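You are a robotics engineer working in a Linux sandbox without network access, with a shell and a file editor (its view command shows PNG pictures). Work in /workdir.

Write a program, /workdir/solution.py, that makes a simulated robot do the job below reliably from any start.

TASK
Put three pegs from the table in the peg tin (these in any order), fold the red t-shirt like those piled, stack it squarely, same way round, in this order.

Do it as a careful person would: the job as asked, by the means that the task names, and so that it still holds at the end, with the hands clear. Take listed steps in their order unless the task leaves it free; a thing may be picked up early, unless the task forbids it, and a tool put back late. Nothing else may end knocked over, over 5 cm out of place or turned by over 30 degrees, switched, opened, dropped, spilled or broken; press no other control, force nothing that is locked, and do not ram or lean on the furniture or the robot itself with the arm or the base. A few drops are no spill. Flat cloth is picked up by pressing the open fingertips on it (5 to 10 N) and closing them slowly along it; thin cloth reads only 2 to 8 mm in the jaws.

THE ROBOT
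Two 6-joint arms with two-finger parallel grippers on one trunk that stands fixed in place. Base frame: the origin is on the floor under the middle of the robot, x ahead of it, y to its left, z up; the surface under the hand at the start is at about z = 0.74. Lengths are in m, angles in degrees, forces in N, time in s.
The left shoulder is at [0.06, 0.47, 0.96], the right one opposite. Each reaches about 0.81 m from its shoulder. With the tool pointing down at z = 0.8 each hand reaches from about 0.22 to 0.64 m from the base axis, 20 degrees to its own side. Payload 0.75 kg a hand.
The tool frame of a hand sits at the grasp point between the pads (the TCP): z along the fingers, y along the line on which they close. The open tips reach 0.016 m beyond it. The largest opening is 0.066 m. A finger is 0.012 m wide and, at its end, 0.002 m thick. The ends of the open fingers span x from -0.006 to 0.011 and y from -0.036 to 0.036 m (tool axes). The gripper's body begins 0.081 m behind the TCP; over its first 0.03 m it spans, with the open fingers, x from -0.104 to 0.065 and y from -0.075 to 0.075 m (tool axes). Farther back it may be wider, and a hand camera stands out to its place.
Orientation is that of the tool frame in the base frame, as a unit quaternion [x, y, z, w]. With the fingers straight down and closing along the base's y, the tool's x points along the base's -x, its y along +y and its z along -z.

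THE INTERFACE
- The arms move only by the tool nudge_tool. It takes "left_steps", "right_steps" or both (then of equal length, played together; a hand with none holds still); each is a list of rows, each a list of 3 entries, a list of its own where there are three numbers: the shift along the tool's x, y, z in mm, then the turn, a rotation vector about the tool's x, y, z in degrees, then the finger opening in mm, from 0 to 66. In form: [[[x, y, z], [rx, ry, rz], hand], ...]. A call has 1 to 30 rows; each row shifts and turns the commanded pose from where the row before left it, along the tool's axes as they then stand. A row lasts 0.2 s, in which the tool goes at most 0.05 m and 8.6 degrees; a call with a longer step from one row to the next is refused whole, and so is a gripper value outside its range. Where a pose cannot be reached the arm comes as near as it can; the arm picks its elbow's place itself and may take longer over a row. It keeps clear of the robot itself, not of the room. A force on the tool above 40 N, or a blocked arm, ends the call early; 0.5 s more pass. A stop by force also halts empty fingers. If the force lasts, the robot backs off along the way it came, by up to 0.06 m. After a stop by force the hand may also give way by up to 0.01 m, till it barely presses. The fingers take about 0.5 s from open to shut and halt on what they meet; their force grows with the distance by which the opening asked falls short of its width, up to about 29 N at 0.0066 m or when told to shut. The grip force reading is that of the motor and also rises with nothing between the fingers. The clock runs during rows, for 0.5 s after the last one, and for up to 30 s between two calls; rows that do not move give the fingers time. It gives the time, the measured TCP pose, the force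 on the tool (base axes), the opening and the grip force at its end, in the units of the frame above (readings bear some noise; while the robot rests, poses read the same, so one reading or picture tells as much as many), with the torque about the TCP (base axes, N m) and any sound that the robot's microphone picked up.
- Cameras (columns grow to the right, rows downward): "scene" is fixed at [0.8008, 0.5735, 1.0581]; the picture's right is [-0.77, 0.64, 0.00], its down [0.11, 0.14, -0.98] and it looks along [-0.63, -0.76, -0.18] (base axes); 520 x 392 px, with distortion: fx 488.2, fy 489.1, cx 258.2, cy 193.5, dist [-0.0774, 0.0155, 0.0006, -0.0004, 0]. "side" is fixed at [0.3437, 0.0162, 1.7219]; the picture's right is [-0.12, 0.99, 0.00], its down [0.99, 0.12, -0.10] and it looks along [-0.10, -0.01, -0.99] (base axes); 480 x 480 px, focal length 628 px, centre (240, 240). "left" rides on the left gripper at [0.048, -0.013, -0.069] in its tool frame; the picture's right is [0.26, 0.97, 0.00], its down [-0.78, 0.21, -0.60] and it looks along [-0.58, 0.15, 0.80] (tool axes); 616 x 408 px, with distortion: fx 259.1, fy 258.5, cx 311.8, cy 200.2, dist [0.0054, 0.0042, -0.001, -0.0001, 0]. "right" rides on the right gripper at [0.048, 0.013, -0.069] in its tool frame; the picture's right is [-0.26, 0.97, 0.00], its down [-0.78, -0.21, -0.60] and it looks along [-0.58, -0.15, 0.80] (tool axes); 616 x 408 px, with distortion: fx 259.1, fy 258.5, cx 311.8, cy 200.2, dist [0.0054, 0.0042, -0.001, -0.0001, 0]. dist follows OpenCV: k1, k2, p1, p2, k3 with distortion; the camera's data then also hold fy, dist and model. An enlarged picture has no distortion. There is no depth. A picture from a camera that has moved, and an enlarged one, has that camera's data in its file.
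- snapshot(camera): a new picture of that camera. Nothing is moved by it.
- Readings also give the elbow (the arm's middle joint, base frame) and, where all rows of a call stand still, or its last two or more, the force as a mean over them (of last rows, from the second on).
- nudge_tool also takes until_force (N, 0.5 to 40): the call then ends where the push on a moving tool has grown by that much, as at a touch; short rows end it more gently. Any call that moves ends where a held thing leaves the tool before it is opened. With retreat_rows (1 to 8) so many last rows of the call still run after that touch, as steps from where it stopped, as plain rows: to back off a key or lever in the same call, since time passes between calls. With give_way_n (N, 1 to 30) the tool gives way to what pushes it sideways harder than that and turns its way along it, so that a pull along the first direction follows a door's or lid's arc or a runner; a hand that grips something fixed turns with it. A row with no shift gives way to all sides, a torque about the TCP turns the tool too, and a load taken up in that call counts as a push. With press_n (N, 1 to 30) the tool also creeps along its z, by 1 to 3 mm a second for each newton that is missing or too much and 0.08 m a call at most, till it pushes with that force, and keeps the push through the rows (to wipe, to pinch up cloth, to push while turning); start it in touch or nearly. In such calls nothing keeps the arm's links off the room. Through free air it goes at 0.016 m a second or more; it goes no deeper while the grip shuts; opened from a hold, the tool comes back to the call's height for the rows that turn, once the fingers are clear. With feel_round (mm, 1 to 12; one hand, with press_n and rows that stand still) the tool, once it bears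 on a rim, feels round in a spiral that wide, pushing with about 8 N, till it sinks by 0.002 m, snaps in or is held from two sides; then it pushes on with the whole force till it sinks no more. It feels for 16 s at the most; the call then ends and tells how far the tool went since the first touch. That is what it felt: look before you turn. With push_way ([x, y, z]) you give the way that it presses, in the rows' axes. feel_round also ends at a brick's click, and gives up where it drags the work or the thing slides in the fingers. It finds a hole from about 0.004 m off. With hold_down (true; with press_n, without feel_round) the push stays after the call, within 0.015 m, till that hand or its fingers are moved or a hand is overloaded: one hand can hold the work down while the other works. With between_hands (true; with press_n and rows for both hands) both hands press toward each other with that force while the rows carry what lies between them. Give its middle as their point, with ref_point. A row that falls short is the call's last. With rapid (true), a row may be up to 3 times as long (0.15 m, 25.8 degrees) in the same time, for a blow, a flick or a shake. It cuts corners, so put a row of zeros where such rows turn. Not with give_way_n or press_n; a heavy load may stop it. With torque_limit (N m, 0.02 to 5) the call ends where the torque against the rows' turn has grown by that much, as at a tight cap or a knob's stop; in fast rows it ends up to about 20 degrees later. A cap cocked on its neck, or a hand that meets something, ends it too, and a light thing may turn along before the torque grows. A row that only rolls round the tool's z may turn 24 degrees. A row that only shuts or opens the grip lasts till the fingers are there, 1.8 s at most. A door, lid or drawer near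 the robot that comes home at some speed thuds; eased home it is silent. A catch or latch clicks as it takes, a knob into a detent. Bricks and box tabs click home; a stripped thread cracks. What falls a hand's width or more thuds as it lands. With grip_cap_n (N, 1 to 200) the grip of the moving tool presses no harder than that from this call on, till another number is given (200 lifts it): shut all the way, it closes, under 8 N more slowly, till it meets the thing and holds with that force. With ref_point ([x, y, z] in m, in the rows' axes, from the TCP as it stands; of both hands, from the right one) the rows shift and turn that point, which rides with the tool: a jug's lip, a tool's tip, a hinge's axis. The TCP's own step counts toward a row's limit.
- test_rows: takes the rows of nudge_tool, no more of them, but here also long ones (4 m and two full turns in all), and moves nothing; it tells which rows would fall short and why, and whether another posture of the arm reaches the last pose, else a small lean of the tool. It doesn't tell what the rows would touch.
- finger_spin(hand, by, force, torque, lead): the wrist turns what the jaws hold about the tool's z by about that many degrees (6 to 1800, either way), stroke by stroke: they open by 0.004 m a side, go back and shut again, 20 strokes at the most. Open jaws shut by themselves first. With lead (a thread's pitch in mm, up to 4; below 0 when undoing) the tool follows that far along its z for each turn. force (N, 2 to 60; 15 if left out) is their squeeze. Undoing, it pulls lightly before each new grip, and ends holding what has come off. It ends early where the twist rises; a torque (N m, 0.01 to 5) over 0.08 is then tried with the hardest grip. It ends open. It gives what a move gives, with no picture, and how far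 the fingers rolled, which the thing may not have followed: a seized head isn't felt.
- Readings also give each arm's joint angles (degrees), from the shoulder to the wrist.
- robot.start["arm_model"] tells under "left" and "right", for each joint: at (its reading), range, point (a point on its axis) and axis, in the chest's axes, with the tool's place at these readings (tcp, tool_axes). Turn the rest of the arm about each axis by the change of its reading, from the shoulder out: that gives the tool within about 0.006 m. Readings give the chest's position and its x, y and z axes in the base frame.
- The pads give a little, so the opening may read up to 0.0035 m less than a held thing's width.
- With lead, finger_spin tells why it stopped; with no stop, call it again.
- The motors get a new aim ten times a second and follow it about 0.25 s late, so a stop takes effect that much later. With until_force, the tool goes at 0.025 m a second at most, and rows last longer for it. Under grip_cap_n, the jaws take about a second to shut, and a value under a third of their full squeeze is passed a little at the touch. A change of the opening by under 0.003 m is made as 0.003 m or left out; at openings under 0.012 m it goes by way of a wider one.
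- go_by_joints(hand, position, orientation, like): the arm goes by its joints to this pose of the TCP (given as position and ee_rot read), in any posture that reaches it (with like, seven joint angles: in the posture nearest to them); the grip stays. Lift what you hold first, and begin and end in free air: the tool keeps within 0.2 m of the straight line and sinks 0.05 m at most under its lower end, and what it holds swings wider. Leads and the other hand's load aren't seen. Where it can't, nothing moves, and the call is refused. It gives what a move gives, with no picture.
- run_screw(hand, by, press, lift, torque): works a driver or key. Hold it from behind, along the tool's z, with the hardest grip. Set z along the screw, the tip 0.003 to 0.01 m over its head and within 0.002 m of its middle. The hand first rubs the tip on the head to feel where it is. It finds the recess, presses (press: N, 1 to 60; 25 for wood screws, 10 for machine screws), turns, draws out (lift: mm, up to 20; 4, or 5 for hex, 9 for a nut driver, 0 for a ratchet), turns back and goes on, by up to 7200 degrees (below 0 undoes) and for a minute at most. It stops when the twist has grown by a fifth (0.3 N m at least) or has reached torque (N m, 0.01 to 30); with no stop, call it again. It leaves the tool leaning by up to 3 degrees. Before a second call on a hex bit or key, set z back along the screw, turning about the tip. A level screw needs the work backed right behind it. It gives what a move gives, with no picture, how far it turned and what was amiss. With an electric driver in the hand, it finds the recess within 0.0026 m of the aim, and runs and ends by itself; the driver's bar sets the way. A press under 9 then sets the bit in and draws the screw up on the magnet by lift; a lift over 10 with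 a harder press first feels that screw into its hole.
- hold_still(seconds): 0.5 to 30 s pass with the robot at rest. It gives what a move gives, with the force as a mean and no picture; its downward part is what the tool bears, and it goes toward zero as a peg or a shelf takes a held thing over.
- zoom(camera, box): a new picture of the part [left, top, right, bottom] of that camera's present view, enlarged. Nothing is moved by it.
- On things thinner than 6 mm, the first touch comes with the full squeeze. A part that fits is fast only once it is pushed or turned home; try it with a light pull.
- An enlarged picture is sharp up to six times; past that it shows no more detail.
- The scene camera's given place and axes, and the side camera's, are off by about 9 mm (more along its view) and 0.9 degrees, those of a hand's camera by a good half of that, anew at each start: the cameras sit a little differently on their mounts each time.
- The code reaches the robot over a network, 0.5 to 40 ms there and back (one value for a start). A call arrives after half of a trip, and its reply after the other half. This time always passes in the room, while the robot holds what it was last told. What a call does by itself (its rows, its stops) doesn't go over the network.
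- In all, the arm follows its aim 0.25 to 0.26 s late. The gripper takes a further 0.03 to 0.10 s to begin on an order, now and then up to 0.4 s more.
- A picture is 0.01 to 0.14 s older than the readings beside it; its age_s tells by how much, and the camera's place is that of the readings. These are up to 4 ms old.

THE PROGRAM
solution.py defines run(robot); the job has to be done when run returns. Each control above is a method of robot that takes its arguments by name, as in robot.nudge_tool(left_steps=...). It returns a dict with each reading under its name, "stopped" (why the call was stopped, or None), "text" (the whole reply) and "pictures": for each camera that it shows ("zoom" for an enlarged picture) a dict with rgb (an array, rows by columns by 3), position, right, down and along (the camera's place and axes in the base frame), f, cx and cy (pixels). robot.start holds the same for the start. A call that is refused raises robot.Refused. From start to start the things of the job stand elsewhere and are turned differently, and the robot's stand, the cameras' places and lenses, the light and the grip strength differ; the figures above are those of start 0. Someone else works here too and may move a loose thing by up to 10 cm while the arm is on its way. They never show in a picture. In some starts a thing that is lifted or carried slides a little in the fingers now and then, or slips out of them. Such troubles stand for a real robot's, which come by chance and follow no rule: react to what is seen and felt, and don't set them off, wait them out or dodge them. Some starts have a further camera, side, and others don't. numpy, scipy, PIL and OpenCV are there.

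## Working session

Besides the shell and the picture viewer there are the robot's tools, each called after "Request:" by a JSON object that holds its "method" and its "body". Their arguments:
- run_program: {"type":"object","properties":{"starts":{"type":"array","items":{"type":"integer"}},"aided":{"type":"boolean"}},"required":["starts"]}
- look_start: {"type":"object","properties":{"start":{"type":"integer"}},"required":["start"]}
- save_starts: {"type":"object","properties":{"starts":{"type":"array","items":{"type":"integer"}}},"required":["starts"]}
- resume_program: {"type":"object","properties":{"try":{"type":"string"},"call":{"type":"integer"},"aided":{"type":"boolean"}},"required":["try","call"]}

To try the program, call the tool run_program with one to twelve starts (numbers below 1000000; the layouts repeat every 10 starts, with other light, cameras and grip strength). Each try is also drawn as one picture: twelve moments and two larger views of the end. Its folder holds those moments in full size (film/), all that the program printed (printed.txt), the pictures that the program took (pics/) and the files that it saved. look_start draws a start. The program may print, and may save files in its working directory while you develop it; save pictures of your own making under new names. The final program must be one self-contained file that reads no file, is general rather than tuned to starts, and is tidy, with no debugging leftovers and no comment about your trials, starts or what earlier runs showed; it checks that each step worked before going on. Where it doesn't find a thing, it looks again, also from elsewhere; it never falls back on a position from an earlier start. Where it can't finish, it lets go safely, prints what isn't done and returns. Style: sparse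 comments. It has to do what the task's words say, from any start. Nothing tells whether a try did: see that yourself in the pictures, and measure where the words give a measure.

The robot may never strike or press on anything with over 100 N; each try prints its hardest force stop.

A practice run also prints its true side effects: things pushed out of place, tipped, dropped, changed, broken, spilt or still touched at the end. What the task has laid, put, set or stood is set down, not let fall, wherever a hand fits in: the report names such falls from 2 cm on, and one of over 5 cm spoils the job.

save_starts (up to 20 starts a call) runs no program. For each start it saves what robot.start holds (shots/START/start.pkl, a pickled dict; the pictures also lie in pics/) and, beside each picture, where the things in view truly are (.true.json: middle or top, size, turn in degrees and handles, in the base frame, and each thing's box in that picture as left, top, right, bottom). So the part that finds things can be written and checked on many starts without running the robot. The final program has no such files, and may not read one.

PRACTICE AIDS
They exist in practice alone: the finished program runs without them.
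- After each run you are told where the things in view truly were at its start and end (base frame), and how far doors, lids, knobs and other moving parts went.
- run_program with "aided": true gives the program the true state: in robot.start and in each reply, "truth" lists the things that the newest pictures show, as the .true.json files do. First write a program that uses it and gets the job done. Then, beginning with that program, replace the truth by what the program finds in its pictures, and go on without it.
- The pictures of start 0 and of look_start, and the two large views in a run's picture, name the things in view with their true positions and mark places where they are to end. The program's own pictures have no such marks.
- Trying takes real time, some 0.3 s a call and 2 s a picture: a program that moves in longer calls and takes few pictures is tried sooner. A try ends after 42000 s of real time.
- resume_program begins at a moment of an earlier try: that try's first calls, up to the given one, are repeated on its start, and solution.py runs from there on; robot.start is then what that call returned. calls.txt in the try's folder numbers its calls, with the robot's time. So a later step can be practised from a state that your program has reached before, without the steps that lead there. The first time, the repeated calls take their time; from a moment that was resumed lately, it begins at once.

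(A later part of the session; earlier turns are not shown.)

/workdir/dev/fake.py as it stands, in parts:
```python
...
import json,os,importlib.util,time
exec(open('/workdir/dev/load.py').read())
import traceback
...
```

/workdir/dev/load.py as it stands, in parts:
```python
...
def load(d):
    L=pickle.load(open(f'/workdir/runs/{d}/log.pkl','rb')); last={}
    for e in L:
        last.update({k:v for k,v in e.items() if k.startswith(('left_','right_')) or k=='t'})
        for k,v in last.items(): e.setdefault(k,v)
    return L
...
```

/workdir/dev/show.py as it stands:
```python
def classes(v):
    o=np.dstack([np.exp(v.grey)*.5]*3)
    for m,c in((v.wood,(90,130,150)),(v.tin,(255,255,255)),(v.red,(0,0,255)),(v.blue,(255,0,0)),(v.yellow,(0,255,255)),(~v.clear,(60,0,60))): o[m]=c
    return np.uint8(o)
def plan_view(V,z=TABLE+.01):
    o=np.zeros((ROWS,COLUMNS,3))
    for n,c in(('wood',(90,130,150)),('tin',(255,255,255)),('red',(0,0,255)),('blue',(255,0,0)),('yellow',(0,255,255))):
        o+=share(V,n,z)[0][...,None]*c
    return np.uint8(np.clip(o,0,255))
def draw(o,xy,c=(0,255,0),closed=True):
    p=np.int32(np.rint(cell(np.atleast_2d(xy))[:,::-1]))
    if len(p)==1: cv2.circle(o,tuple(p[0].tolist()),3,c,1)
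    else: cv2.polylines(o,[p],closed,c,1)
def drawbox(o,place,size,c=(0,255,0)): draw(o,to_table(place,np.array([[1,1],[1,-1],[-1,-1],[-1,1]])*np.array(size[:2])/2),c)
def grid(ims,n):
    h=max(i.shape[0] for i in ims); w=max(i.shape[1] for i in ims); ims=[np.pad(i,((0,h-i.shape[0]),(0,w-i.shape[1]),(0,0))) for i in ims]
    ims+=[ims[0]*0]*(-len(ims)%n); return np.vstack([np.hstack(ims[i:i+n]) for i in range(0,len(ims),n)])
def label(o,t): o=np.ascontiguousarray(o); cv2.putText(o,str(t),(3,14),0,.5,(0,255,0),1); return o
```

```bash
cd /workdir; cat src/c_pegs.py
```

```text
# ---------------------------------------------------------------- the table's things

TOUR = [{"left": (0.26, 0.15, 1.07, 0, -8), "right": (0.26, -0.15, 1.07, 0, -8)},
        {"left": (0.33, 0.28, 1.00, -65, 0), "right": (0.30, -0.42, 1.04, 0, -15)},
        {"left": (0.47, 0.16, 1.00, -90, 5), "right": (0.46, -0.36, 1.03, 60, 0)},
        {"left": (0.42, 0.12, 0.95, -30, 0), "right": (0.40, -0.20, 1.00, -45, 0)},
        {"left": (0.30, 0.24, 1.08, -30, -12), "right": (0.42, -0.26, 1.03, 15, -18)}]
OVERVIEW = {"left": (0.27, 0.11, 1.07, 0, -8), "right": (0.27, -0.23, 1.07, 0, -8)}


class Room:
    """The robot and what it knows of the table."""

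    def __init__(self, robot):
        self.body = Body(robot)
        self.table = self.pile = self.pile_home = self.tin = self.tin_view = self.tin_home = None
        self.pegs = []
        self.skew = np.zeros(3)

    def survey(self):
        body = self.body
        body.move(leg(grip=dict.fromkeys(HANDS, OPEN), rows=2))
        views = body.look()
        for shift in (0, 0.06, -0.03):
            for stop in TOUR:
                body.move(leg({h: pose((x + shift, y), z - abs(shift), yaw, lean)
                               for h, (x, y, z, yaw, lean) in stop.items()}, dict.fromkeys(HANDS, OPEN)))
                views += body.look()
            if calibrate(list(body.arm.values()), views):
                self.table = find_table(views)
                self.pile = find_pile(views, self.table)
                self.tin = find_tin(views, self.table)
                if self.pile is not None and self.tin is not None:
                    self.pegs = find_pegs(views, self.tin, self.free())
                    return
            views = views[-4:]
        raise GiveUp("the tin and the pile weren't found")

    def free(self):
        return self.table & ~grow(self.pile.mask, 9)

    def lookout(self, hand, xy, turn=0.0):
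        """A pose from which the hand's camera sees that spot between the open fingers."""
        arm = self.body.arm[hand]
        yaw = arm.heading(xy) + turn
        for back in np.arange(0.1, 0.6, 0.03):
            lean = np.clip(np.degrees(np.arctan2(back, 0.33)) - 32, -15, 20)
            p = pose(xy[:2] - back * way(yaw), TABLE + 0.28, yaw, lean)
            p[0] = max(p[0], 0.25)
            if arm.reaches(p):
                break
        return p

    def stand_by(self, xy):
        """A pose for the left hand from which it watches the right one work."""
        place = np.array([0.3 + 0.4 * max(xy[0] - 0.3, 0), max(xy[1] + 0.3, 0.17)])
        return pose(place, TABLE + 0.3, bearing(xy[:2] - place), 0)

    def look_from(self, poses):
        self.body.travel(poses, {h: OPEN for h in poses if self.body.grip[h] > 0})
        return self.body.look()

    def update_tin(self, views):
        tin = find_tin(views, self.table & (norm(SPOTS - self.tin[:2]) < 0.16))
        if tin is not None:
            self.tin = np.r_[tin[:2], wrap(tin[2], self.tin[2], 180)]
        return tin is not None

    def seek_tin(self):
        views = []
        for turn in (0, -40, 40):
            before = self.tin
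            views += self.look_from({"right": self.lookout("right", self.tin, turn), "left": self.stand_by(self.tin)})
            self.tin_view = views[-2]
            if self.update_tin(views) and (norm(self.tin[:2] - before[:2]) < 0.02 or turn):
                return views
        self.survey()
        return views

    # ------------------------------------------------------------ pegs

    def stow_pegs(self, count=3):
        self.seek_tin()
        spare = max(len(self.pegs) - count, 0)
        slots, missed, checked = [], [], False
        for _ in range(6 * count):
            if not self.pegs or len(slots) >= count and len(self.pegs) <= spare:
                if checked:
                    break
                self.seek_pegs(thorough=len(slots) < count)
                checked = True
                continue
            peg = min(self.pegs, key=lambda p: (sum(norm(p[:2] - m[:2]) < 0.03 for m in missed),
                                                -self.finger_room(p), norm(p[:2] - self.tin[:2])))
            self.pegs = [p for p in self.pegs if p is not peg]
            held, checked = self.pick_peg(peg, norm(self.peg_slot(slots)[0][4:])), False
            if held is None or not self.place_peg(held, slots):
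                missed.append(peg)
                self.seek_pegs()
                self.pegs = [p for p in self.pegs if sum(norm(p[:2] - m[:2]) < 0.03 for m in missed) < 4]
        return len(slots) >= count and len(self.pegs) <= spare or checked and not self.pegs and bool(missed)

    def seek_pegs(self, thorough=False):
        views = self.seek_tin()
        for stop in TOUR if thorough else [OVERVIEW]:
            views += self.look_from({h: pose((x, y), z, yaw, lean) for h, (x, y, z, yaw, lean) in stop.items()})
        self.pegs = find_pegs(views, self.tin, self.free())

    def finger_room(self, peg):
        fingers = to_table(peg, [[0, 0.02], [0, -0.02]])
        gaps = [-box_depth(to_thing(p, fingers), *PEG[:2]).max() for p in self.pegs if p is not peg]
        return min(gaps + [-box_depth(to_thing(self.tin, fingers), *TIN[:2]).max() - 0.01, 0.015])

    def peg_slot(self, taken):
        """The best pose to let a peg go in, and its place in the tin, beside those taken."""
        arm, inner = self.body.arm["right"], TIN[:2] - 0.01
        body = lattice(PEG[0], PEG[1], 0.018)
        best = -np.inf, None, None
        for angle in range(0, 360, 15):
            yaw = wrap(self.tin[2] + angle)
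            least = arm.leaning(self.tin[:2] - 0.02 * way(yaw), TIN_FLOOR + 0.01, yaw)
            if least is None or abs(wrap(yaw - arm.heading(self.tin))) > 100:
                continue
            for xy in lattice(0.048, 0.048, 0.008):
                slot = np.r_[xy, angle]
                points = to_table(slot, body)
                score = min(box_depth(points, *inner).min(), 0.012)
                for other in taken:
                    score -= 0.3 * max(box_depth(to_thing(other, points), *PEG[:2]).max() + 0.004, 0)
                    score -= 0.3 * max(0.022 - norm(other[:2] - xy), 0)
                if len(taken) < 2:
                    score += 0.15 * min(abs(to_thing(slot, [0, 0])[1]), 0.021)
                if score < best[0]:
                    continue
                p = arm.leaning(to_table(self.tin, xy), TIN_FLOOR + 0.01, yaw, norm(least[4:]))
                if p is not None:
                    lean = norm(p[4:])
                    back = 0.028 * np.tan(np.radians(lean)) + 0.01
                    fingers = to_table(slot, [[-back, 0.024], [-back, -0.024], [0.01, 0.024], [0.01, -0.024]])
                    score += min(box_depth(fingers, *inner).min() - 0.004, 0) - 0.0002 * lean
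                    if score > best[0]:
                        best = score, p, slot
        if best[1] is None:
            raise GiveUp("the tin is out of reach")
        return best[1:]

    def peg_grip(self, peg, lean):
        """A clear pose to take the peg in, leaning as nearly as may be as it will over the tin."""
        arm = self.body.arm["right"]
        wish = pose(peg, TABLE + 0.006, wrap(peg[2], arm.heading(peg), 180), min(lean, 25))
        for margin, out in ((0.008, 0), (0.02, 0), (0.035, 0.004), (0.035, 0.01), (0.035, 0.016)):
            p = shifted(arm.stance(shifted(wish, (-margin, 0))), (margin + out, 0))
            p[2] = TABLE + 0.005 - 0.0002 * abs(p[4:] @ way(p[3] + 90))
            lower = shifted(p + dip(p, 0.036), (-0.007, 0), -0.008)
            if arm.reaches(p) and self.body.can(leg({"right": backed(lower, 0.1)}), leg({"right": lower})):
                return p
        return None

    def aim_at_peg(self, peg, grip):
        """Looks from close above till the peg lies still; gives the pose to take it in, or None."""
        body = self.body
        body.travel({"right": backed(grip, 0.075), "left": self.stand_by(self.tin)}, {"right": OPEN})
        for look in range(4):
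            seen = find_pegs(body.look(["right"]), self.tin, self.free(), peg)
            if not seen or abs(wrap(seen[0][2] - grip[3], 0, 180)) > 25:
                break
            moved, peg = (seen[0] - peg)[:2], seen[0]
            grip = shifted(np.r_[grip[:3], wrap(peg[2], grip[3], 180), grip[4:]], moved)
            if look and norm(moved) < 0.005:
                return grip
            body.move(leg({"right": backed(grip, 0.06)}, rows=2))
        return None

    def pick_peg(self, peg, lean):
        """Takes the peg up, to be put in the tin with that lean; gives the lean that it is held with, or None."""
        body = self.body
        if body.aim("right")[2] < TABLE + 0.09:
            body.move(leg({"right": raised(body.aim("right"), TABLE + 0.1)}))
        grip = self.peg_grip(peg, lean)
        if grip is not None:
            grip = self.aim_at_peg(peg, grip)
        if grip is None:
            return None
        held, grip = grip[4:] @ way(grip[3]), grip + body.lag("right")
        opened, shut = grip + dip(grip, 0.036), grip + dip(grip, 0.022)
        arrived = body.move(leg({"right": backed(opened, 0.024)}, {"right": 36}, rows=2),
                            leg({"right": opened}, speed=0.05))
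        if arrived and body.at("right")[2] < TABLE + 0.017:
            body.move(leg({"right": shut}, {"right": 22}, rows=2), leg(grip={"right": 0}, rows=2), leg(rows=2),
                      leg({"right": shut + 0.04 * UP}, speed=0.1))
            if 0.009 < body.width("right") < 0.026 and (held > lean - 30 or peg[0] > 0.29):
                return held
            if body.width("right") > 0.001:
                clear = np.r_[self.clear_spot(peg), shut[2:]]
                body.move(leg({"right": clear + 0.03 * UP}, speed=0.12), leg({"right": clear + 0.002 * UP}, speed=0.08))
        body.move(leg(grip={"right": 30}), leg({"right": backed(body.aim("right"), 0.04)}, speed=0.1))
        return None

    def clear_spot(self, peg):
        """Where a peg that is held awkwardly is set down to be taken anew: near by, off the robot's base."""
        taken = ~self.free() | (SPOTS[..., 0] < BASE_EDGE + 0.005) | (SPOTS[..., 1] > max(peg[1], -0.1) + 0.06)
        for place, size in [(self.tin, TIN)] + [(other, PEG) for other in self.pegs]:
            taken |= box_depth(to_thing(place, SPOTS), *size[:2]) > 0
        return cheapest(norm(SPOTS - peg[:2]) + 5 * np.maximum(0.06 - distance_to(taken), 0))

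    def place_peg(self, lean, slots):
        body = self.body
        for _ in range(3):
            goal, slot = self.peg_slot(slots)
            droop = PEG[0] / 2 * np.sin(np.radians(abs(norm(goal[4:]) - lean)))
            over = raised(goal, TABLE + TIN[2] + 0.035 + droop)
            way_there = np.linspace(body.aim("right"), over, 20)
            blocked = ((box_depth(to_thing(self.tin, way_there[:, :2]), *TIN[:2]) > -0.075)
                       | (sample(distance_to(self.pile.mask), way_there[:, :2]) < 0.075))
            rise = way_there[max(blocked.argmax() - 1, 0)]
            low = max(body.aim("right")[2], TABLE + 0.04 + droop * blocked.argmax() / 20)
            body.move(leg({"right": raised(rise, low), "left": self.stand_by(self.tin)}),
                      leg({"right": raised(rise, over[2] + 0.01)}))
            if body.width("right") < 0.009 or tin_stays(self.tin_view, *body.look(["left"]), self.tin):
                break
            self.seek_tin()
        else:
            goal, slot = self.peg_slot(slots)
            over = raised(goal, over[2])
        body.move(leg({"right": over + 0.01 * UP}), leg({"right": over - 0.012 * UP}))
        if body.width("right") < 0.009:
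            body.move(leg(grip={"right": 36}))
            return False
        goal = goal + 0.7 * droop * UP + body.lag("right")
        body.move(leg({"right": goal}, speed=0.06))
        body.move(leg(grip={"right": 1000 * body.width("right") + 9}), leg(rows=1),
                  leg({"right": raised(goal, TABLE + 0.11)}, speed=0.12))
        slots.append(slot)
        return True

    # ------------------------------------------------------------ the tin

    def tin_room(self, taken):
        """For each spot, the gap that the tin would leave there to what is taken."""
        half = int(norm(TIN[:2]) / 2 / CELL) + 1
        offsets = CELL * np.moveaxis(np.mgrid[-half:half + 1, -half:half + 1], 0, -1)
        shape = box_depth(to_thing([0, 0, self.tin[2]], offsets), *TIN[:2], 0.012) > 0
        return distance_to(cv2.dilate(np.uint8(taken), np.uint8(shape)) > 0)

    def park_tin(self, area):
        """Slides the tin out of that area."""
        for _ in range(3):
            self.seek_tin()
            room = self.tin_room(area)
            if sample(room, self.tin[None, :2])[0] > 0:
                return
            if self.tin_home is None:
                self.tin_home = self.tin
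            cost = (norm(SPOTS - self.tin[:2]) + 3 * np.maximum(self.body.arm["right"].radius(SPOTS) - 0.66, 0)
                    + 30 * np.maximum(0.012 - room, 0)
                    + 10 * np.maximum(0.045 - self.tin_room(self.pile.mask), 0)
                    + 50 * np.maximum(0.02 - self.tin_room(~self.table), 0))
            self.slide_tin(np.r_[cheapest(cost), self.tin[2]], self.pile.mask)

    def return_tin(self):
        for _ in range(4):
            if self.tin_home is None:
                break
            views = self.seek_tin()
            taken = self.pile.mask | outline(views, "red", self.table, TABLE + 0.02)
            if norm(self.tin[:2] - self.tin_home[:2]) < 0.02 and abs(self.tin_home[2] - self.tin[2]) < 12:
                self.tin_home = None
            elif sample(self.tin_room(taken), self.tin_home[None, :2])[0] > 0:
                self.slide_tin(self.tin_home, taken)
            else:
                break
        return self.tin_home is None

    def slide_tin(self, goal, taken):
        body, arm = self.body, self.body.arm["right"]
        room = self.tin_room(taken)

        def route_cost(via):
            points = np.r_[np.linspace(self.tin[:2], via, 15), np.linspace(via, goal[:2], 15)]
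            return (norm(via - self.tin[:2]) + norm(goal[:2] - via) + 0.1 * arm.radius(via)
                    + 20 * np.maximum(0.025 - sample(room, points), 0).mean())

        middle = (self.tin + goal) / 2
        route = [self.tin, np.r_[min(middle[:2] + lattice(0.24, 0.24, 0.02), key=route_cost), middle[2]], goal]
        grips = []
        for wall in (0, 90, 180, 270):
            out = TIN[wall % 180 // 90] / 2 - 0.002
            for along in (0, 0.015, -0.015, 0.03, -0.03):
                xy = to_table([0, 0, wall], [out, along])
                yaw = wrap(self.tin[2] + wall + 90, arm.heading(self.tin), 180) - self.tin[2]
                for lean in range(0, 42, 4):
                    poses = [pose(to_table(p, xy), TABLE + TIN[2] - 0.016, p[2] + yaw, lean) for p in route]
                    if all(arm.reaches(p) for p in poses):
                        grips.append((lean + 150 * abs(along), poses))
                        break
        if not grips:
            raise GiveUp("the tin can't be reached to move it")
        first, via, last = min(grips, key=lambda g: g[0])[1]
        body.travel({"right": first + 0.04 * UP}, {"right": OPEN})
        before = self.tin
        if not tin_stays(self.tin_view, *body.look(["left"]), self.tin):
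            return
        first = first + body.lag("right") + 0.004 * UP
        if body.move(leg({"right": first + 0.03 * UP}, {"right": 30}, rows=2), leg({"right": first}, speed=0.06)):
            body.move(leg(grip={"right": 0}, rows=3), leg(rows=2))
            if 0.001 < body.width("right") < 0.012:
                if body.move(leg({"right": via + 0.003 * UP}, speed=0.12), leg({"right": last + 0.003 * UP}, speed=0.12),
                             leg({"right": last})):
                    self.tin = goal
                else:
                    self.tin = np.r_[body.at("right")[:2] + before[:2] - first[:2], before[2]]
        body.move(leg(grip={"right": 24}), leg({"right": raised(body.aim("right"), TABLE + 0.1)}, speed=0.12))

    # ------------------------------------------------------------ the pile

    def seek_pile(self):
        pile, views = self.pile, []
        for turn in (-35, 35, 0, -60):
            views += self.look_from({"right": self.lookout("right", pile.place, turn), "left": self.stand_by(pile.place)})
            if len(views) > 2 and pile.follow(views):
                return views
        raise GiveUp("the pile wasn't found again")

    def pile_lane(self, goal):
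        """The area that the pile and the pushing hand take up on their way there."""
        corners = lattice(self.pile.length + 0.04, self.pile.width + 0.08, 0.05)
        points = np.concatenate([to_table(place, corners) for place in (self.pile.place, goal)])
        return filled(cv2.convexHull(np.float32(points))[:, 0])

    def pushes(self, places, step):
        """Pushes from the places, as rows of side, length and turn; where each ends; and its cost."""
        strokes = np.mgrid[0:360:90, step:0.58:step, -24:25:4].reshape(3, -1).T
        side, length, turn = strokes[(abs(strokes[:, 2]) <= 220 * strokes[:, 1])
                                     & ((strokes[:, 0] % 180 > 0) | (strokes[:, 1] < 0.22))].T
        xy, angle = places[..., None, :2], places[..., None, 2]
        ends = np.concatenate([xy + length[:, None] * way(angle + side + turn / 2), (angle + turn)[..., None]], -1)
        depth = np.where(side % 180, self.pile.width, self.pile.length)[:, None] / 2
        first, last = way(angle + side), way(angle + side + turn)
        stretch = np.min([np.maximum(arm.radius(xy - (depth + back) * first), arm.radius(ends[..., :2] - (depth + back) * last))
                          for arm in self.body.arm.values() for back in (0.03, 0.09)], 0)
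        awkward = ((stretch > 0.585) | ((xy - (depth + 0.03) * first)[..., 0] < BASE_EDGE)
                   | (ends[..., 0] < BASE_EDGE + 0.06))
        return np.c_[side, length, turn], ends, 0.2 + length + 1.2 * length ** 2 + 0.0003 * abs(turn) / length + 10 * awkward

    def push_poses(self, start, stroke, room):
        """A hand and its poses for that push, the first just short of the pile; None if neither can."""
        pile, (side, length, turn) = self.pile, stroke
        tips = np.array([-(pile.width if side % 180 else pile.length) / 2 - 0.009, -0.009 * np.radians(turn) / length])
        places = [np.r_[start[:2] + t * length * way(start[2] + side + t * turn / 2), start[2] + side + t * turn]
                  for t in np.linspace(0, 1, 7)]
        taken = np.r_[to_thing([0, 0, side], lattice(pile.length, pile.width, 0.03)),
                      lattice(0.03, 0.08, 0.015) + tips - [0.025, 0]]
        gaps = [sample(room, to_table(place, taken)).min() for place in places]
        if gaps[0] <= 0 or min(gaps) < min(0.008, gaps[0] - 0.002):
            return None
        route = [np.r_[to_table(place, tips - [0.02 * (k == 0), 0]), place[2]] for k, place in enumerate(places)]
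        for lean in (22, 16, 28, 34, 10, 5, 0):
            for hand in HANDS[::-1]:
                arm = self.body.arm[hand]
                for roll in (0, 180):
                    roll = wrap(route[0][2] + roll, arm.heading(route[0])) - route[0][2]
                    poses = [pose(p, TABLE + 0.009, p[2] + roll, lean, p[2]) for p in route]
                    if all(arm.reaches(p) and p[4] <= base_lean(p) for p in poses):
                        return hand, poses
        return None

    def plan_push(self, start, goal, tolerance, room):
        """The first of one or two pushes that bring the pile nearer the goal: its end, hand and poses."""
        def miss(places, length=0.0):
            return 0.25 * np.maximum(norm((places - goal) / tolerance) - 0.6, 0) + 2 * np.maximum(length - 0.2, 0)

        strokes, ends, cost = self.pushes(start, 0.01)
        strokes, ends, cost = strokes[cost < 5], ends[cost < 5], cost[cost < 5]
        seconds, later, more = self.pushes(ends, 0.015)
        cost += np.minimum(miss(ends, strokes[:, 1]), (more + miss(later, seconds[:, 1])).min(1))
        for k in np.argsort(cost)[:400]:
            push = cost[k] < miss(start) and self.push_poses(start, strokes[k], room)
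            if push:
                return ends[k], *push
        return None

    def slide_pile(self, goal, tolerance, taken=False):
        """Pushes the pile to the goal with open fingertips; gives how many tolerances off it is left."""
        body, pile = self.body, self.pile
        room = distance_to(taken | (box_depth(to_thing(self.tin, SPOTS), *TIN[:2]) > 0))
        for _ in range(7):
            push = self.plan_push(pile.place - self.skew, goal - self.skew, tolerance, room)
            if push is None:
                break
            if self.pile_home is None:
                self.pile_home = pile.place
            end, hand, poses = push
            other = HANDS[hand == "left"]
            body.travel({hand: poses[0] + 0.02 * UP, other: pose((0.3, 0.3 * SIDE[other]), 1.05, 0)},
                        {hand: OPEN}, TABLE + 0.12)
            body.move(leg({hand: poses[0] + body.lag(hand)}, speed=0.08))
            for part in (poses[1:2], poses[2:4], poses[4:]):
                if not body.move(*[leg({hand: p + body.lag(hand)}, speed=0.1) for p in part]):
                    break
            here, back = body.aim(hand), np.r_[-0.02 * unit((poses[-1] - poses[-2])[:2]), 0.01, 0, 0, 0]
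            body.move(leg({hand: here + back}, speed=0.1), leg({hand: here + 2 * back + 0.09 * UP}))
            pile.place = end + self.skew
            self.seek_pile()
            self.skew[2] = np.clip(pile.place[2] - end[2], -6, 6)
        return norm((pile.place - goal) / tolerance)

    def return_pile(self):
        return self.pile_home is None or self.slide_pile(self.pile_home, np.array([0.015, 0.015, 9])) < 2.5
```

```bash
cd /workdir; grep -m3 -A0 "#46 \|#57 " runs/019_start46/log.txt; cat dev/spy.py; cat dev/load.py
```

```text
#46 peg_grip<pick_peg<stow_pegs<work right hand would fall short: row 4 (row 4: the arm can't take that pose from this posture; short by 0.054 m and 0.0 degrees; another posture of the ar
--
#57 peg_grip<pick_peg<stow_pegs<work right hand would fall short: row 3 (row 3: the arm can't take that pose from this posture; short by 0.033 m and 0.0 degrees; another posture of the ar


# dev only: records every call
import pickle as _pk, time as _tm, traceback as _tb, sys as _sys
_LOG=[]; _TXT=[]; _T0=_tm.time(); _G={'spy':None,'stage':'','n':0}
class _Late(BaseException): pass
def _fmt(x):
    if isinstance(x,(np.ndarray,float)): return str(np.round(x,3).tolist())
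    if isinstance(x,dict): return '{'+', '.join(f'{k}:{_fmt(v)}' for k,v in x.items())+'}'
    if isinstance(x,(tuple,list)): return '('+' '.join(map(_fmt,x))+')'
    return str(x)
def say(*a):
    _TXT.append(' '.join(map(_fmt,a)))
    with open('log.txt','a') as f: f.write(_TXT[-1]+'\n')
def _dump(): _pk.dump(_LOG,open('log.pkl','wb'))
def _who():
    return '<'.join([f.name for f in _tb.extract_stack()[::-1] if f.name not in('<lambda>','_slip','_who','note','call','move','look','<listcomp>','<dictcomp>','travel','can','run','_run','_w','look_from')][:4])
class Spy:
    def __init__(s,r):
        s.r=r; s.Refused=r.Refused; s.start=r.start; s.n=0; s.body=None; s.truth={}; s.note(r.start,'start',{})
    def note(s,o,name,kw):
        e={k:v for k,v in o.items() if k!='pictures'}; e.update(n=s.n,call=name,who=_who(),kw=kw,pictures={})
        for c,p in (o.get('pictures') or {}).items():
            e['pictures'][c]=dict(p,rgb=None,jpg=cv2.imencode('.jpg',p['rgb'],[cv2.IMWRITE_JPEG_QUALITY,97,cv2.IMWRITE_JPEG_SAMPLING_FACTOR,cv2.IMWRITE_JPEG_SAMPLING_FACTOR_444])[1])
        if s.body: e['offsets']={h:a.offsets.copy() for h,a in s.body.arm.items()}
        for t in o.get('truth') or []: s.truth[t['name']]=t
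        _LOG.append(e)
    def __getattr__(s,name):
        def call(**kw):
            if _tm.time()-_T0>LIMIT: raise _Late()
            try: o=getattr(s.r,name)(**kw)
            except s.r.Refused as x: say('REFUSED',name,_who(),x); raise
            s.n+=1; s.note(o,name,kw)
            if name=='test_rows' and 'fall short' in o['text']: say(f'#{s.n}',_who(),o['text'][:150].replace('\n',' '))
            return o
        return call
def peek(tag,cams=('side','scene')):
    spy=_G['spy']
    for c in cams:
        if c in spy.start['pictures']: spy.snapshot(camera=c); _LOG[-1]['tag']=tag
    t=spy.truth.get('red t-shirt')
    if t: say('   PEEK',tag,{k:v for k,v in t.items() if k not in('name','corners')})
def _wrap(cls,name,after=None,before=None):
    f=getattr(cls,name)
    def _w(self,*a,**k):
        n=len(_LOG); t=_tm.process_time()
        if before: before(self,a,k)
        r=f(self,*a,**k)
        if after: after(self,a,k,r,n)
        return r
    setattr(cls,name,_w)
_mv=Body.move; FAULTS=[]
import re as _re
def _slip(body,plan,f):
    n=max(int(f[2]*len(next(iter(plan.values())))),1); say('FAULT',f,n)
    body.now=body.robot.nudge_tool(**{h+'_steps':[r for r,_ in rows[:n]] for h,rows in plan.items()})
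    for h,rows in plan.items(): (_,_,body.grip[h]),body.sent[h]=rows[n-1]
    hs=[h for h in f[3] if h in plan]; here={h:body.aim(h) for h in hs}
    _mv(body,leg({h:p+.003*UP for h,p in here.items()},dict.fromkeys(hs,30),rows=2),leg({h:backed(p,.03*abs(frame(p)[1][2,2])) for h,p in here.items()},rows=3),leg({h:backed(p,.04*abs(frame(p)[1][2,2])) for h,p in here.items()},dict.fromkeys(hs,0),rows=3))
    return False
def move(body,*legs,**kw):
    spy=_G['spy']; spy.body=body; who=_who()
    plan=body.plan(legs); goal={h:body.arm[h].true_pose(*r[-1][1]) for h,r in plan.items()}
    hit=None
    for f in FAULTS:
        if _re.match(f[0],who):
            f[1]-=1
            if f[1]==0: hit=f
    ok=_slip(body,plan,hit) if hit else _mv(body,*legs,**kw); o=body.now
    say(f"#{spy.n} {who} rows {len(next(iter(plan.values())))} t {o['t']} real {_tm.time()-_T0:.0f}",'' if ok else f"FAILED {o['stopped']}",*[f"\n     {h[0]} {np.round(g[:3],3).tolist()} {np.round(g[3:]).tolist()} e {np.round((body.at(h)-g)[:3]*1e3).tolist()} F {o[h+'_force']} w {o[h+'_gripper_width']*1e3:.1f}" for h,g in goal.items()])
    first=who.split('<')[0]
    if first in('hang','lower','draw_onto_pile','lay_over','turn_over','shake_out'):
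        _G['n']+=1; peek(f"{_G['stage']}>{first}{_G['n']}",('scene',))
    if any(k in who for k in CLOSE) and first in('pinch',):
        for h in plan: spy.snapshot(camera=h); _LOG[-1]['close']=(_G['stage'],who)
    return ok
Body.move=move
def _seen(self,a,k,r,n):
    _G['k']=_G.get('k',0)+1; _G['n']=0
    tag=_G['stage']=f"{_G['k']}"+'.'+_who().split('<')[1]
    for e in _LOG[n:]: e['tag']=tag
    say('SEE',tag,'' if r is None else r,'place',self.place,'pile',self.room.pile.place); peek(tag); _dump()
for _n in('see','see_heap','stacked_squarely'): _wrap(Folder,_n,_seen)
_wrap(Cloth,'locate',lambda c,a,k,r,n:say('LOCATE',r,'misfit',c.misfit(r),'sleeves',c.sleeves(r),'up',c.face_up))
_wrap(Folder,'take',lambda c,a,k,r,n:say('TAKE',_who(),a,'->',r))
_wrap(Room,'survey',lambda c,a,k,r,n:say('pile',c.pile.place,c.pile.length,c.pile.width,c.pile.z,'tin',c.tin,'pegs',*c.pegs))
_wrap(Room,'plan_push',lambda c,a,k,r,n:say('PUSH from',a[0],'skew',c.skew[2],'goal',a[1],'->',r and (r[0],r[1],r[2][0],r[2][-1])))
_wrap(Folder,'neat',lambda c,a,k,r,n:say('NEAT',r,c.excess(),'fill',len(c.cloth.points)*CELL**2/np.ptp(c.outline(),axis=1).prod(),c.cloth.face_up))
_run=run; LIMIT=7500; CLOSE=('take_end',)
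def run(robot):
    spy=_G['spy']=Spy(robot); S=IDS.get(round(float(robot.start['pictures']['scene']['position'][0]),4))
    try:
        variant(S); _run(spy)
        globals()['LIMIT']=1e9; n=len(_LOG); peek('end'); extra(S)
    except _Late: say("LATE")
    except Exception: say(_tb.format_exc()); print(_tb.format_exc()[-200:])
    _dump()
def variant(S): pass
def extra(S): pass
import pickle,glob,sys
exec(''.join(open(f).read() for f in sorted(glob.glob('/workdir/src/[a-y]_*.py'))))
exec(open('/workdir/dev/show.py').read())
def load(d):
    L=pickle.load(open(f'/workdir/runs/{d}/log.pkl','rb')); last={}
    for e in L:
        last.update({k:v for k,v in e.items() if k.startswith(('left_','right_')) or k=='t'})
        for k,v in last.items(): e.setdefault(k,v)
    return L
def rgb_of(p): return cv2.imdecode(p['jpg'],1) if p.get('rgb') is None else p['rgb']
def views_of(L,es):
    arms={h:Arm(h,L[0]) for h in HANDS}; out=[]
    for e in es:
        for h in HANDS:
            if h in e['pictures']:
                if 'offsets' in e: arms[h].offsets=e['offsets'][h]
                p=dict(e['pictures'][h]); p['rgb']=rgb_of(p)
                v=View(p,arms[h],(np.array(e[h+'_position']),Rotation.from_quat(e[h+'_ee_rot']).as_matrix())); v.rgb=cv2.undistort(p['rgb'],v.lens,np.array(p.get('dist',[0.]*5))); v.e=e; v.hand=h; out.append(v)
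    return out
def save(name,img): cv2.imwrite('/workdir/tmp/'+name,np.ascontiguousarray(np.uint8(np.clip(img,0,255))[...,::-1]))
def plan_rgb(V,z):
    acc=np.zeros((ROWS,COLUMNS,3)); w=np.zeros((ROWS,COLUMNS))
    for v in V:
        s=v.shows(v.clear,z)*((v.place[2]-z)/norm(np.dstack([SPOTS-v.place[:2],np.full((ROWS,COLUMNS),v.place[2]-z)])))**8
        acc+=v.flat(v.rgb,z)*s[...,None]; w+=s
    return acc/(w[...,None]+1e-9)
def tagged(L,tag): return views_of(L,[e for e in L if e.get('tag')==tag])
def cut(o,x0=.74,x1=.2,y0=.3,y1=-.3):
    a,b=cell([x0,y0]).astype(int),cell([x1,y1]).astype(int); return np.uint8(o[a[0]:b[0],a[1]:b[1]].clip(0,255))
def peeked(L,tag,cam,k=-1):
    es=[e for e in L if e.get('tag')==tag and cam in e['pictures']]
    return rgb_of(es[k]['pictures'][cam]) if es else np.zeros((300,300,3),np.uint8)
def redcrop(im,size=260,pad=30):
    r=im.astype(float); m=(r[...,0]>1.45*r[...,1])&(r[...,2]>.85*r[...,1])&(r[...,0]>60)
    if m.sum()<50: return cv2.resize(im,(size,size))
    y,x=np.nonzero(largest(grow(m,4))); h=max(np.ptp(y),np.ptp(x))/2+pad; c=((x.min()+x.max())/2,(y.min()+y.max())/2)
    return cv2.resize(cv2.getRectSubPix(im,(int(2*h),int(2*h)),c),(size,size),interpolation=cv2.INTER_CUBIC)
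```

```bash
cd /workdir; cat > tmp/p46.py <<'E'
exec(open('/workdir/dev/load.py').read())
L=load('019_start46')
for e in L:
    if e['n'] in (26,38,46,47,50,57,61): print(e['n'],e['call'],e['text'][:500].replace('\n',' ') if e['call']=='test_rows' else ''); print(np.round(np.array([r[0]+r[1] for r in e['kw'].get('right_steps',[])]),1).tolist())
print([ (t['name'],t.get('middle') or t.get('top')) for t in L[0]['truth']])
print(L[0]['truth'][0].keys())
E
python tmp/p46.py; cat dev/fake.py | head -120
```

```text
26 snapshot 
[]
38 snapshot 
[]
46 test_rows right hand would fall short: row 4 (row 4: the arm can't take that pose from this posture; short by 0.054 m and 0.0 degrees; another posture of the arm reaches the last pose)
[[132.7, 27.8, -64.7, 3.4, 2.2, 8.6], [137.5, 2.5, -60.2, 4.1, 1.5, 9.1], [137.6, -24.4, -55.7, 4.5, 0.7, 9.2], [-1.4, 6.1, 109.4, -1.3, 0.1, -0.1]]
47 test_rows right hand would fall short: row 4 (row 4: the arm can't take that pose from this posture; short by 0.054 m and 0.0 degrees; another posture of the arm reaches the last pose)
[[132.7, 27.8, -64.7, 3.4, 2.2, 8.6], [137.5, 2.5, -60.2, 4.1, 1.5, 9.1], [137.6, -24.4, -55.7, 4.5, 0.7, 9.2], [-1.4, 6.1, 109.4, -1.3, 0.1, -0.1]]
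50 test_rows right hand would fall short: row 4 (row 4: the arm can't take that pose from this posture; short by 0.053 m and 0.0 degrees; another posture of the arm reaches the last pose)
[[129.9, 23.6, -63.0, 3.4, 2.2, 8.6], [134.0, -1.0, -58.4, 4.0, 1.5, 9.1], [133.6, -26.9, -53.7, 4.5, 0.8, 9.2], [-1.7, 5.4, 109.4, -1.2, 0.0, -0.1]]
57 test_rows right hand would fall short: row 3 (row 3: the arm can't take that pose from this posture; short by 0.033 m and 0.0 degrees; another posture of the arm reaches the last pose)
[[-15.4, -69.1, 115.6, -1.6, -14.0, -9.7], [25.8, -68.5, 114.2, -0.0, -13.8, -9.7], [-1.4, 6.2, 107.1, -1.3, 0.1, -0.1]]
61 test_rows right hand would fall short: row 3 (row 3: the arm can't take that pose from this posture; short by 0.029 m and 0.0 degrees; another posture of the arm reaches the last pose)
[[-23.2, -69.4, 114.6, -1.6, -14.0, -9.7], [18.1, -70.0, 115.1, -0.1, -13.8, -9.7], [-1.7, 5.6, 107.1, -1.2, 0.0, -0.1]]
[('peg', None), ('peg tin', [0.614, -0.096, 0.744]), ('peg', None), ('peg', None), ('red t-shirt', None), ('peg jaw', None), ('peg jaw', None), ('peg jaw', None), ('folded yellow t-shirt', None), ('folded blue t-shirt', None), ('peg tin', None)]
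dict_keys(['name', 'centre', 'size', 'yaw', 'tilt', 'foot_top_z'])
# dry run of solution.py against a kinematic stub with drawn pictures (catches typos and reach problems)
import json,os,importlib.util,time
exec(open('/workdir/dev/load.py').read())
import traceback
def m_who(): return '<'.join([f.name for f in traceback.extract_stack()[::-1] if f.name not in('m_who','nudge_tool','call','move','travel','_w','run','<module>')][:3])
def tips(p,R): return p+R@TIP
class Fake:
    class Refused(Exception): pass
    def __init__(s,k,slip=()):
        s.start=pickle.load(open(f'/workdir/shots/{k}/start.pkl','rb')); s.slip=slip; s.takes=0
        T={(t['name'],tuple(t['centre'])):t for f in sorted(glob.glob(f'/workdir/shots/{k%10}/pics/*.true.json')) for t in json.load(open(f))['things'] if 'centre' in t}
        get=lambda n:[np.r_[t['centre'][:2],t.get('yaw',0)] for t in T.values() if t['name']==n]
        s.pegs=get('peg'); s.tin=get('peg tin')[0]; s.pile=get('folded yellow t-shirt')[0]+[0,0,90]
        t=[t for t in T.values() if t['name']=='red t-shirt'][0]; oc=np.array(t['own_corners'])[:,:2]; c=np.array(t['centre'][:2])
        s.cloth=SPOTS[filled(cv2.convexHull(np.float32([oc[1],oc[0]+.35*(oc[0]-c),c+.09*unit(2*c-oc[0]-oc[1]),oc[2]]))[:,0])]; s.cz=TABLE+.004
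        s.o=dict(s.start); s.arm={h:Arm(h,s.start) for h in HANDS}; s.held={}; s.g={h:66 for h in HANDS}
        s.P={h:(np.array(s.o[h+'_position']),Rotation.from_quat(s.o[h+'_ee_rot']).as_matrix()) for h in HANDS}
        s.mount={}
        for h in HANDS:
            p=s.start['pictures'][h]; t,R=s.P[h]; s.mount[h]=(R.T@(p['position']-t),R.T@np.array([p['right'],p['down'],p['along']]).T)
        rng=np.random.default_rng(k); s.wood=np.exp(blur(rng.normal(size=(ROWS,COLUMNS)),2)*.6)[...,None]*[170,158,137.]
        s.wood[(SPOTS[...,0]<.18)|(SPOTS[...,1]>.34)]=(60,60,60)
        s.pics=dict(s.start['pictures']); s.start['pictures']=dict(s.pics,**{h:s.snapshot(h)['pictures'][h] for h in HANDS})
    def snapshot(s,camera):
        if camera not in HANDS: return {'pictures':{camera:s.pics[camera]},'text':'','stopped':None}
        t,R=s.P[camera]; p=dict(s.pics[camera]); C=t+R@s.mount[camera][0]; A=R@s.mount[camera][1]
        K=np.array([[p['f'],0,p['cx']],[0,p['fy'],p['cy']],[0,0,1]]); im=np.full((408,616,3),60,np.float32)
        def put(col,mask,z):
            H=np.array([[0,-CELL,CORNER[0]],[-CELL,0,CORNER[1]],[0,0,z]]); H[:,2]-=C
            mask=mask&(SPOTS@A[:2,2]>C@A[:,2]-z*A[2,2]+.02)
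            m=cv2.warpPerspective(np.float32(mask),K@A.T@H,(616,408))[...,None]
            if np.ndim(col)==3: col=cv2.warpPerspective(np.float32(col),K@A.T@H,(616,408))
            im[:]=im*(1-m)+m*col
        box=lambda p,l,w,r=0: box_depth(to_thing(p,SPOTS),l,w,r)
        put(s.wood,np.ones((ROWS,COLUMNS),bool),TABLE); d=box(s.tin,.138,.108,.012)
        put((170,175,175),d>0,TABLE+.004)
        for z in(.008,.016): put((40,90,200),np.any([box(q,.08,.017)>0 for q in s.pegs],0),TABLE+z)
        for z in(.01,.02,.03): put((170,175,175),(d>0)&(d<.008),TABLE+z)
        put((230,235,235),(d>0)&(d<.004),TABLE+.04)
        m=box(s.pile,.229,.189)>0; put((40,90,200),m,TABLE+.012)
        put((200,180,80),m,TABLE+.034); put((160,144,64),m&(abs(norm(SPOTS-to_table(s.pile,[.12,0]))-.05)<.002),TABLE+.04)
        m=np.zeros((ROWS,COLUMNS),bool); i=np.clip(np.rint(cell(s.cloth)).astype(int),0,[ROWS-1,COLUMNS-1]); m[i[:,0],i[:,1]]=1
        put((190,80,80),grow(grow(m,2),-2),s.cz)
        if np.ptp(s.cloth,axis=0).max()<.28 and .03<m.sum()*CELL**2 and (s.cloth[:,0].mean()>.5 or s.cz>TABLE+.04): put((220,200,90),norm(SPOTS-s.cloth.mean(0))<.025,s.cz+.002)
        real=s.pics[camera]['rgb']; f=largest(grow(real.mean(2)<70,-4)&(np.arange(616)<300))|largest(grow(real.mean(2)<70,-4)&(np.arange(616)>320)); f[:110]=0; im[f]=30
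        p.update(rgb=np.uint8(im.clip(0,255)),position=C.tolist(),right=A[:,0].tolist(),down=A[:,1].tolist(),along=A[:,2].tolist(),dist=[0.]*5)
        return {'pictures':{camera:p},'text':'','stopped':None}
    def bad(s,h,p,R):
        a=s.arm[h]; return not a.reaches(a.true_pose(p,R),-.002) or (lambda q:q[4]>base_lean(q)+4)(a.true_pose(p,R))
    def test_rows(s,**k):
        for h in HANDS:
            p,R=s.P[h]
            for d,r,g in k.get(h+'_steps',[]):
                p=p+R@d/1000; R=R@spin(np.radians(r))
                if s.bad(h,p,R): return {'text':'would fall short'}
        return {'text':'every row is in reach'}
    def hold_still(s,seconds): return s.o
    def nudge_tool(s,**k):
        hs=[h for h in HANDS if h+'_steps' in k]; n=len(k[hs[0]+'_steps']); assert 0<n<=30; worst=(1,); text=''; m=3 if k.get('rapid') else 1
        for i in range(n):
            for h in hs:
                d,r,g=k[h+'_steps'][i]; p,R=s.P[h]
                assert norm(d)<=50*m and norm(r)<=8.6*m and 0<=g<=66,(d,r,g)
                p=p+R@d/1000; R=R@spin(np.radians(r))
                if s.bad(h,p,R): text='out of reach'; print('  REACH',m_who(),h,s.arm[h].true_pose(p,R).round(3).tolist()); continue
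                s.P[h]=p,R; t=tips(p,R); yaw=s.arm[h].true_pose(p,R)[3]; H=s.held.get(h)
                if t[2]<TABLE+.03 and g>60 and box_depth(to_thing(s.pile,t[:2]),.229,.189)>-.0095:
                    if getattr(s,'push',None) is None: s.push=(h,to_thing([*t[:2],yaw],s.pile[:2]+(box_depth(to_thing(s.pile,t[:2]),.229,.189)+.009)*way(wrap(s.pile[2],bearing(s.pile[:2]-t[:2]),90))),s.pile[2]-yaw,to_thing(s.pile,s.cloth))
                    s.pile=np.r_[to_table([*t[:2],yaw],s.push[1]),yaw+s.push[2]]
                    if s.cz>TABLE+.04: s.cloth=to_table(s.pile,s.push[3])
                    s.last=t
                elif getattr(s,'push',None) and s.push[0]==h and t[2]>TABLE+.03: s.push=None
                if g==0 and s.g[h]>0:
                    for j,q in enumerate(s.pegs):
                        if norm(q[:2]-t[:2])<.015 and t[2]<TABLE+.02: s.held[h]=dict(kind='peg',j=j,yaw=yaw-q[2],w=.0147)
                    if h not in s.held and abs(box_depth(to_thing(s.tin,t[:2]),.138,.108))<.012 and t[2]<TABLE+.04: s.held[h]=dict(kind='tin',off=s.tin[:2]-t[:2],w=.002)
                    if h not in s.held and norm(s.cloth-t[:2]).min()<.015 and t[2]<s.cz+.02:
                        s.takes+=1
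                        if s.takes not in s.slip: s.held[h]=dict(kind='cloth',at=t[:2],top=0,w=.003,yaw=yaw,two=len(hs)==2)
                elif H and g>0:
                    del s.held[h]
                    if H['kind']=='peg': s.pegs[H['j']]=np.r_[t[:2],yaw-H['yaw']]
                    if H['kind']=='tin':
                        for q in s.pegs: q[:2]+=(t[:2]+H['off']-s.tin[:2])*(norm(q[:2]-s.tin[:2])<.06)
                        s.tin[:2]=t[:2]+H['off']
                    if H['kind']=='cloth':
                        mv=t[:2]-H['at']; o=tips(*s.P[HANDS[h=='left']]); mid=(t+o)/2; two=H['two']
                        if two and box_depth(to_thing(s.pile,mid[:2]),.25,.2)>0:
                            s.cloth=to_table(s.pile,lattice(.225,.185,.002)); s.cz=TABLE+.055
                        elif H['top']>1.11:
                            if h=='left':
                                far=mid[0]>.45; sh=abs(t[1]-o[1])<.2815 or abs(t[1]-o[1])>.287
                                s.cloth=SPOTS[filled(to_table([mid[0]-.388,mid[1],182] if far else [mid[0]-.048,mid[1],178] if sh else [mid[0]+.388,mid[1],-2],SHIRT))]
                        elif two and abs(t[0]-o[0])>.15:
                            s.cloth=SPOTS[filled(np.array([[.265,-.02],[.51,-.02],[.45,.22],[.32,.22]]))]
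                        elif norm(mv)>.02:
                            e=(s.cloth-(t[:2]+H['at'])/2)@unit(mv); f=(e<0)&(norm(s.cloth-H['at'])<.2+.2*two)&(h=='left' or not two); s.cloth[f]-=2*e[f,None]*unit(mv)
                elif H and H['kind']=='cloth': H['top']=max(H['top'],t[2])
                s.g[h]=g
            if text: break
            gap=hand_gap(*[s.arm[h].true_pose(*s.P[h]) for h in HANDS])
            if gap<min(.03,worst[0]): worst=(round(gap,3),i,n,*[s.arm[h].true_pose(*s.P[h]).round(2).tolist() for h in HANDS])
        if worst[0]<1: print('  GAP',m_who(),*worst)
        o=dict(s.o,text=text,stopped=None,t=round(s.o['t']+.5+.2*n,1),pictures={})
        for h in HANDS:
            p,R=s.P[h]; o[h+'_position']=(p+[0,0,max(TABLE-tips(p,R)[2],0)]).tolist(); o[h+'_ee_rot']=Rotation.from_matrix(R).as_quat().tolist()
            o[h+'_gripper_width']=max(s.g[h]/1000,s.held.get(h,{}).get('w',0))
        s.o=o; return o
for k in sys.argv[1].split(','):
    os.system(f'rm -rf /workdir/runs/fake{k}; mkdir /workdir/runs/fake{k}'); os.chdir(f'/workdir/runs/fake{k}')
    sp=importlib.util.spec_from_file_location('s','/workdir/solution.py'); m=importlib.util.module_from_spec(sp); sp.loader.exec_module(m)
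    r=Fake(int(k),[int(x) for x in sys.argv[2:]]); t0=time.time(); m.run(r)
    q=to_thing(r.pile,r.cloth); print(k,'sim',r.o['t'],'real',round(time.time()-t0),'cloth',q.min(0).round(3),q.max(0).round(3),'pegs in',sum(box_depth(to_thing(r.tin,p[:2]),.13,.1)>0 for p in r.pegs))
```

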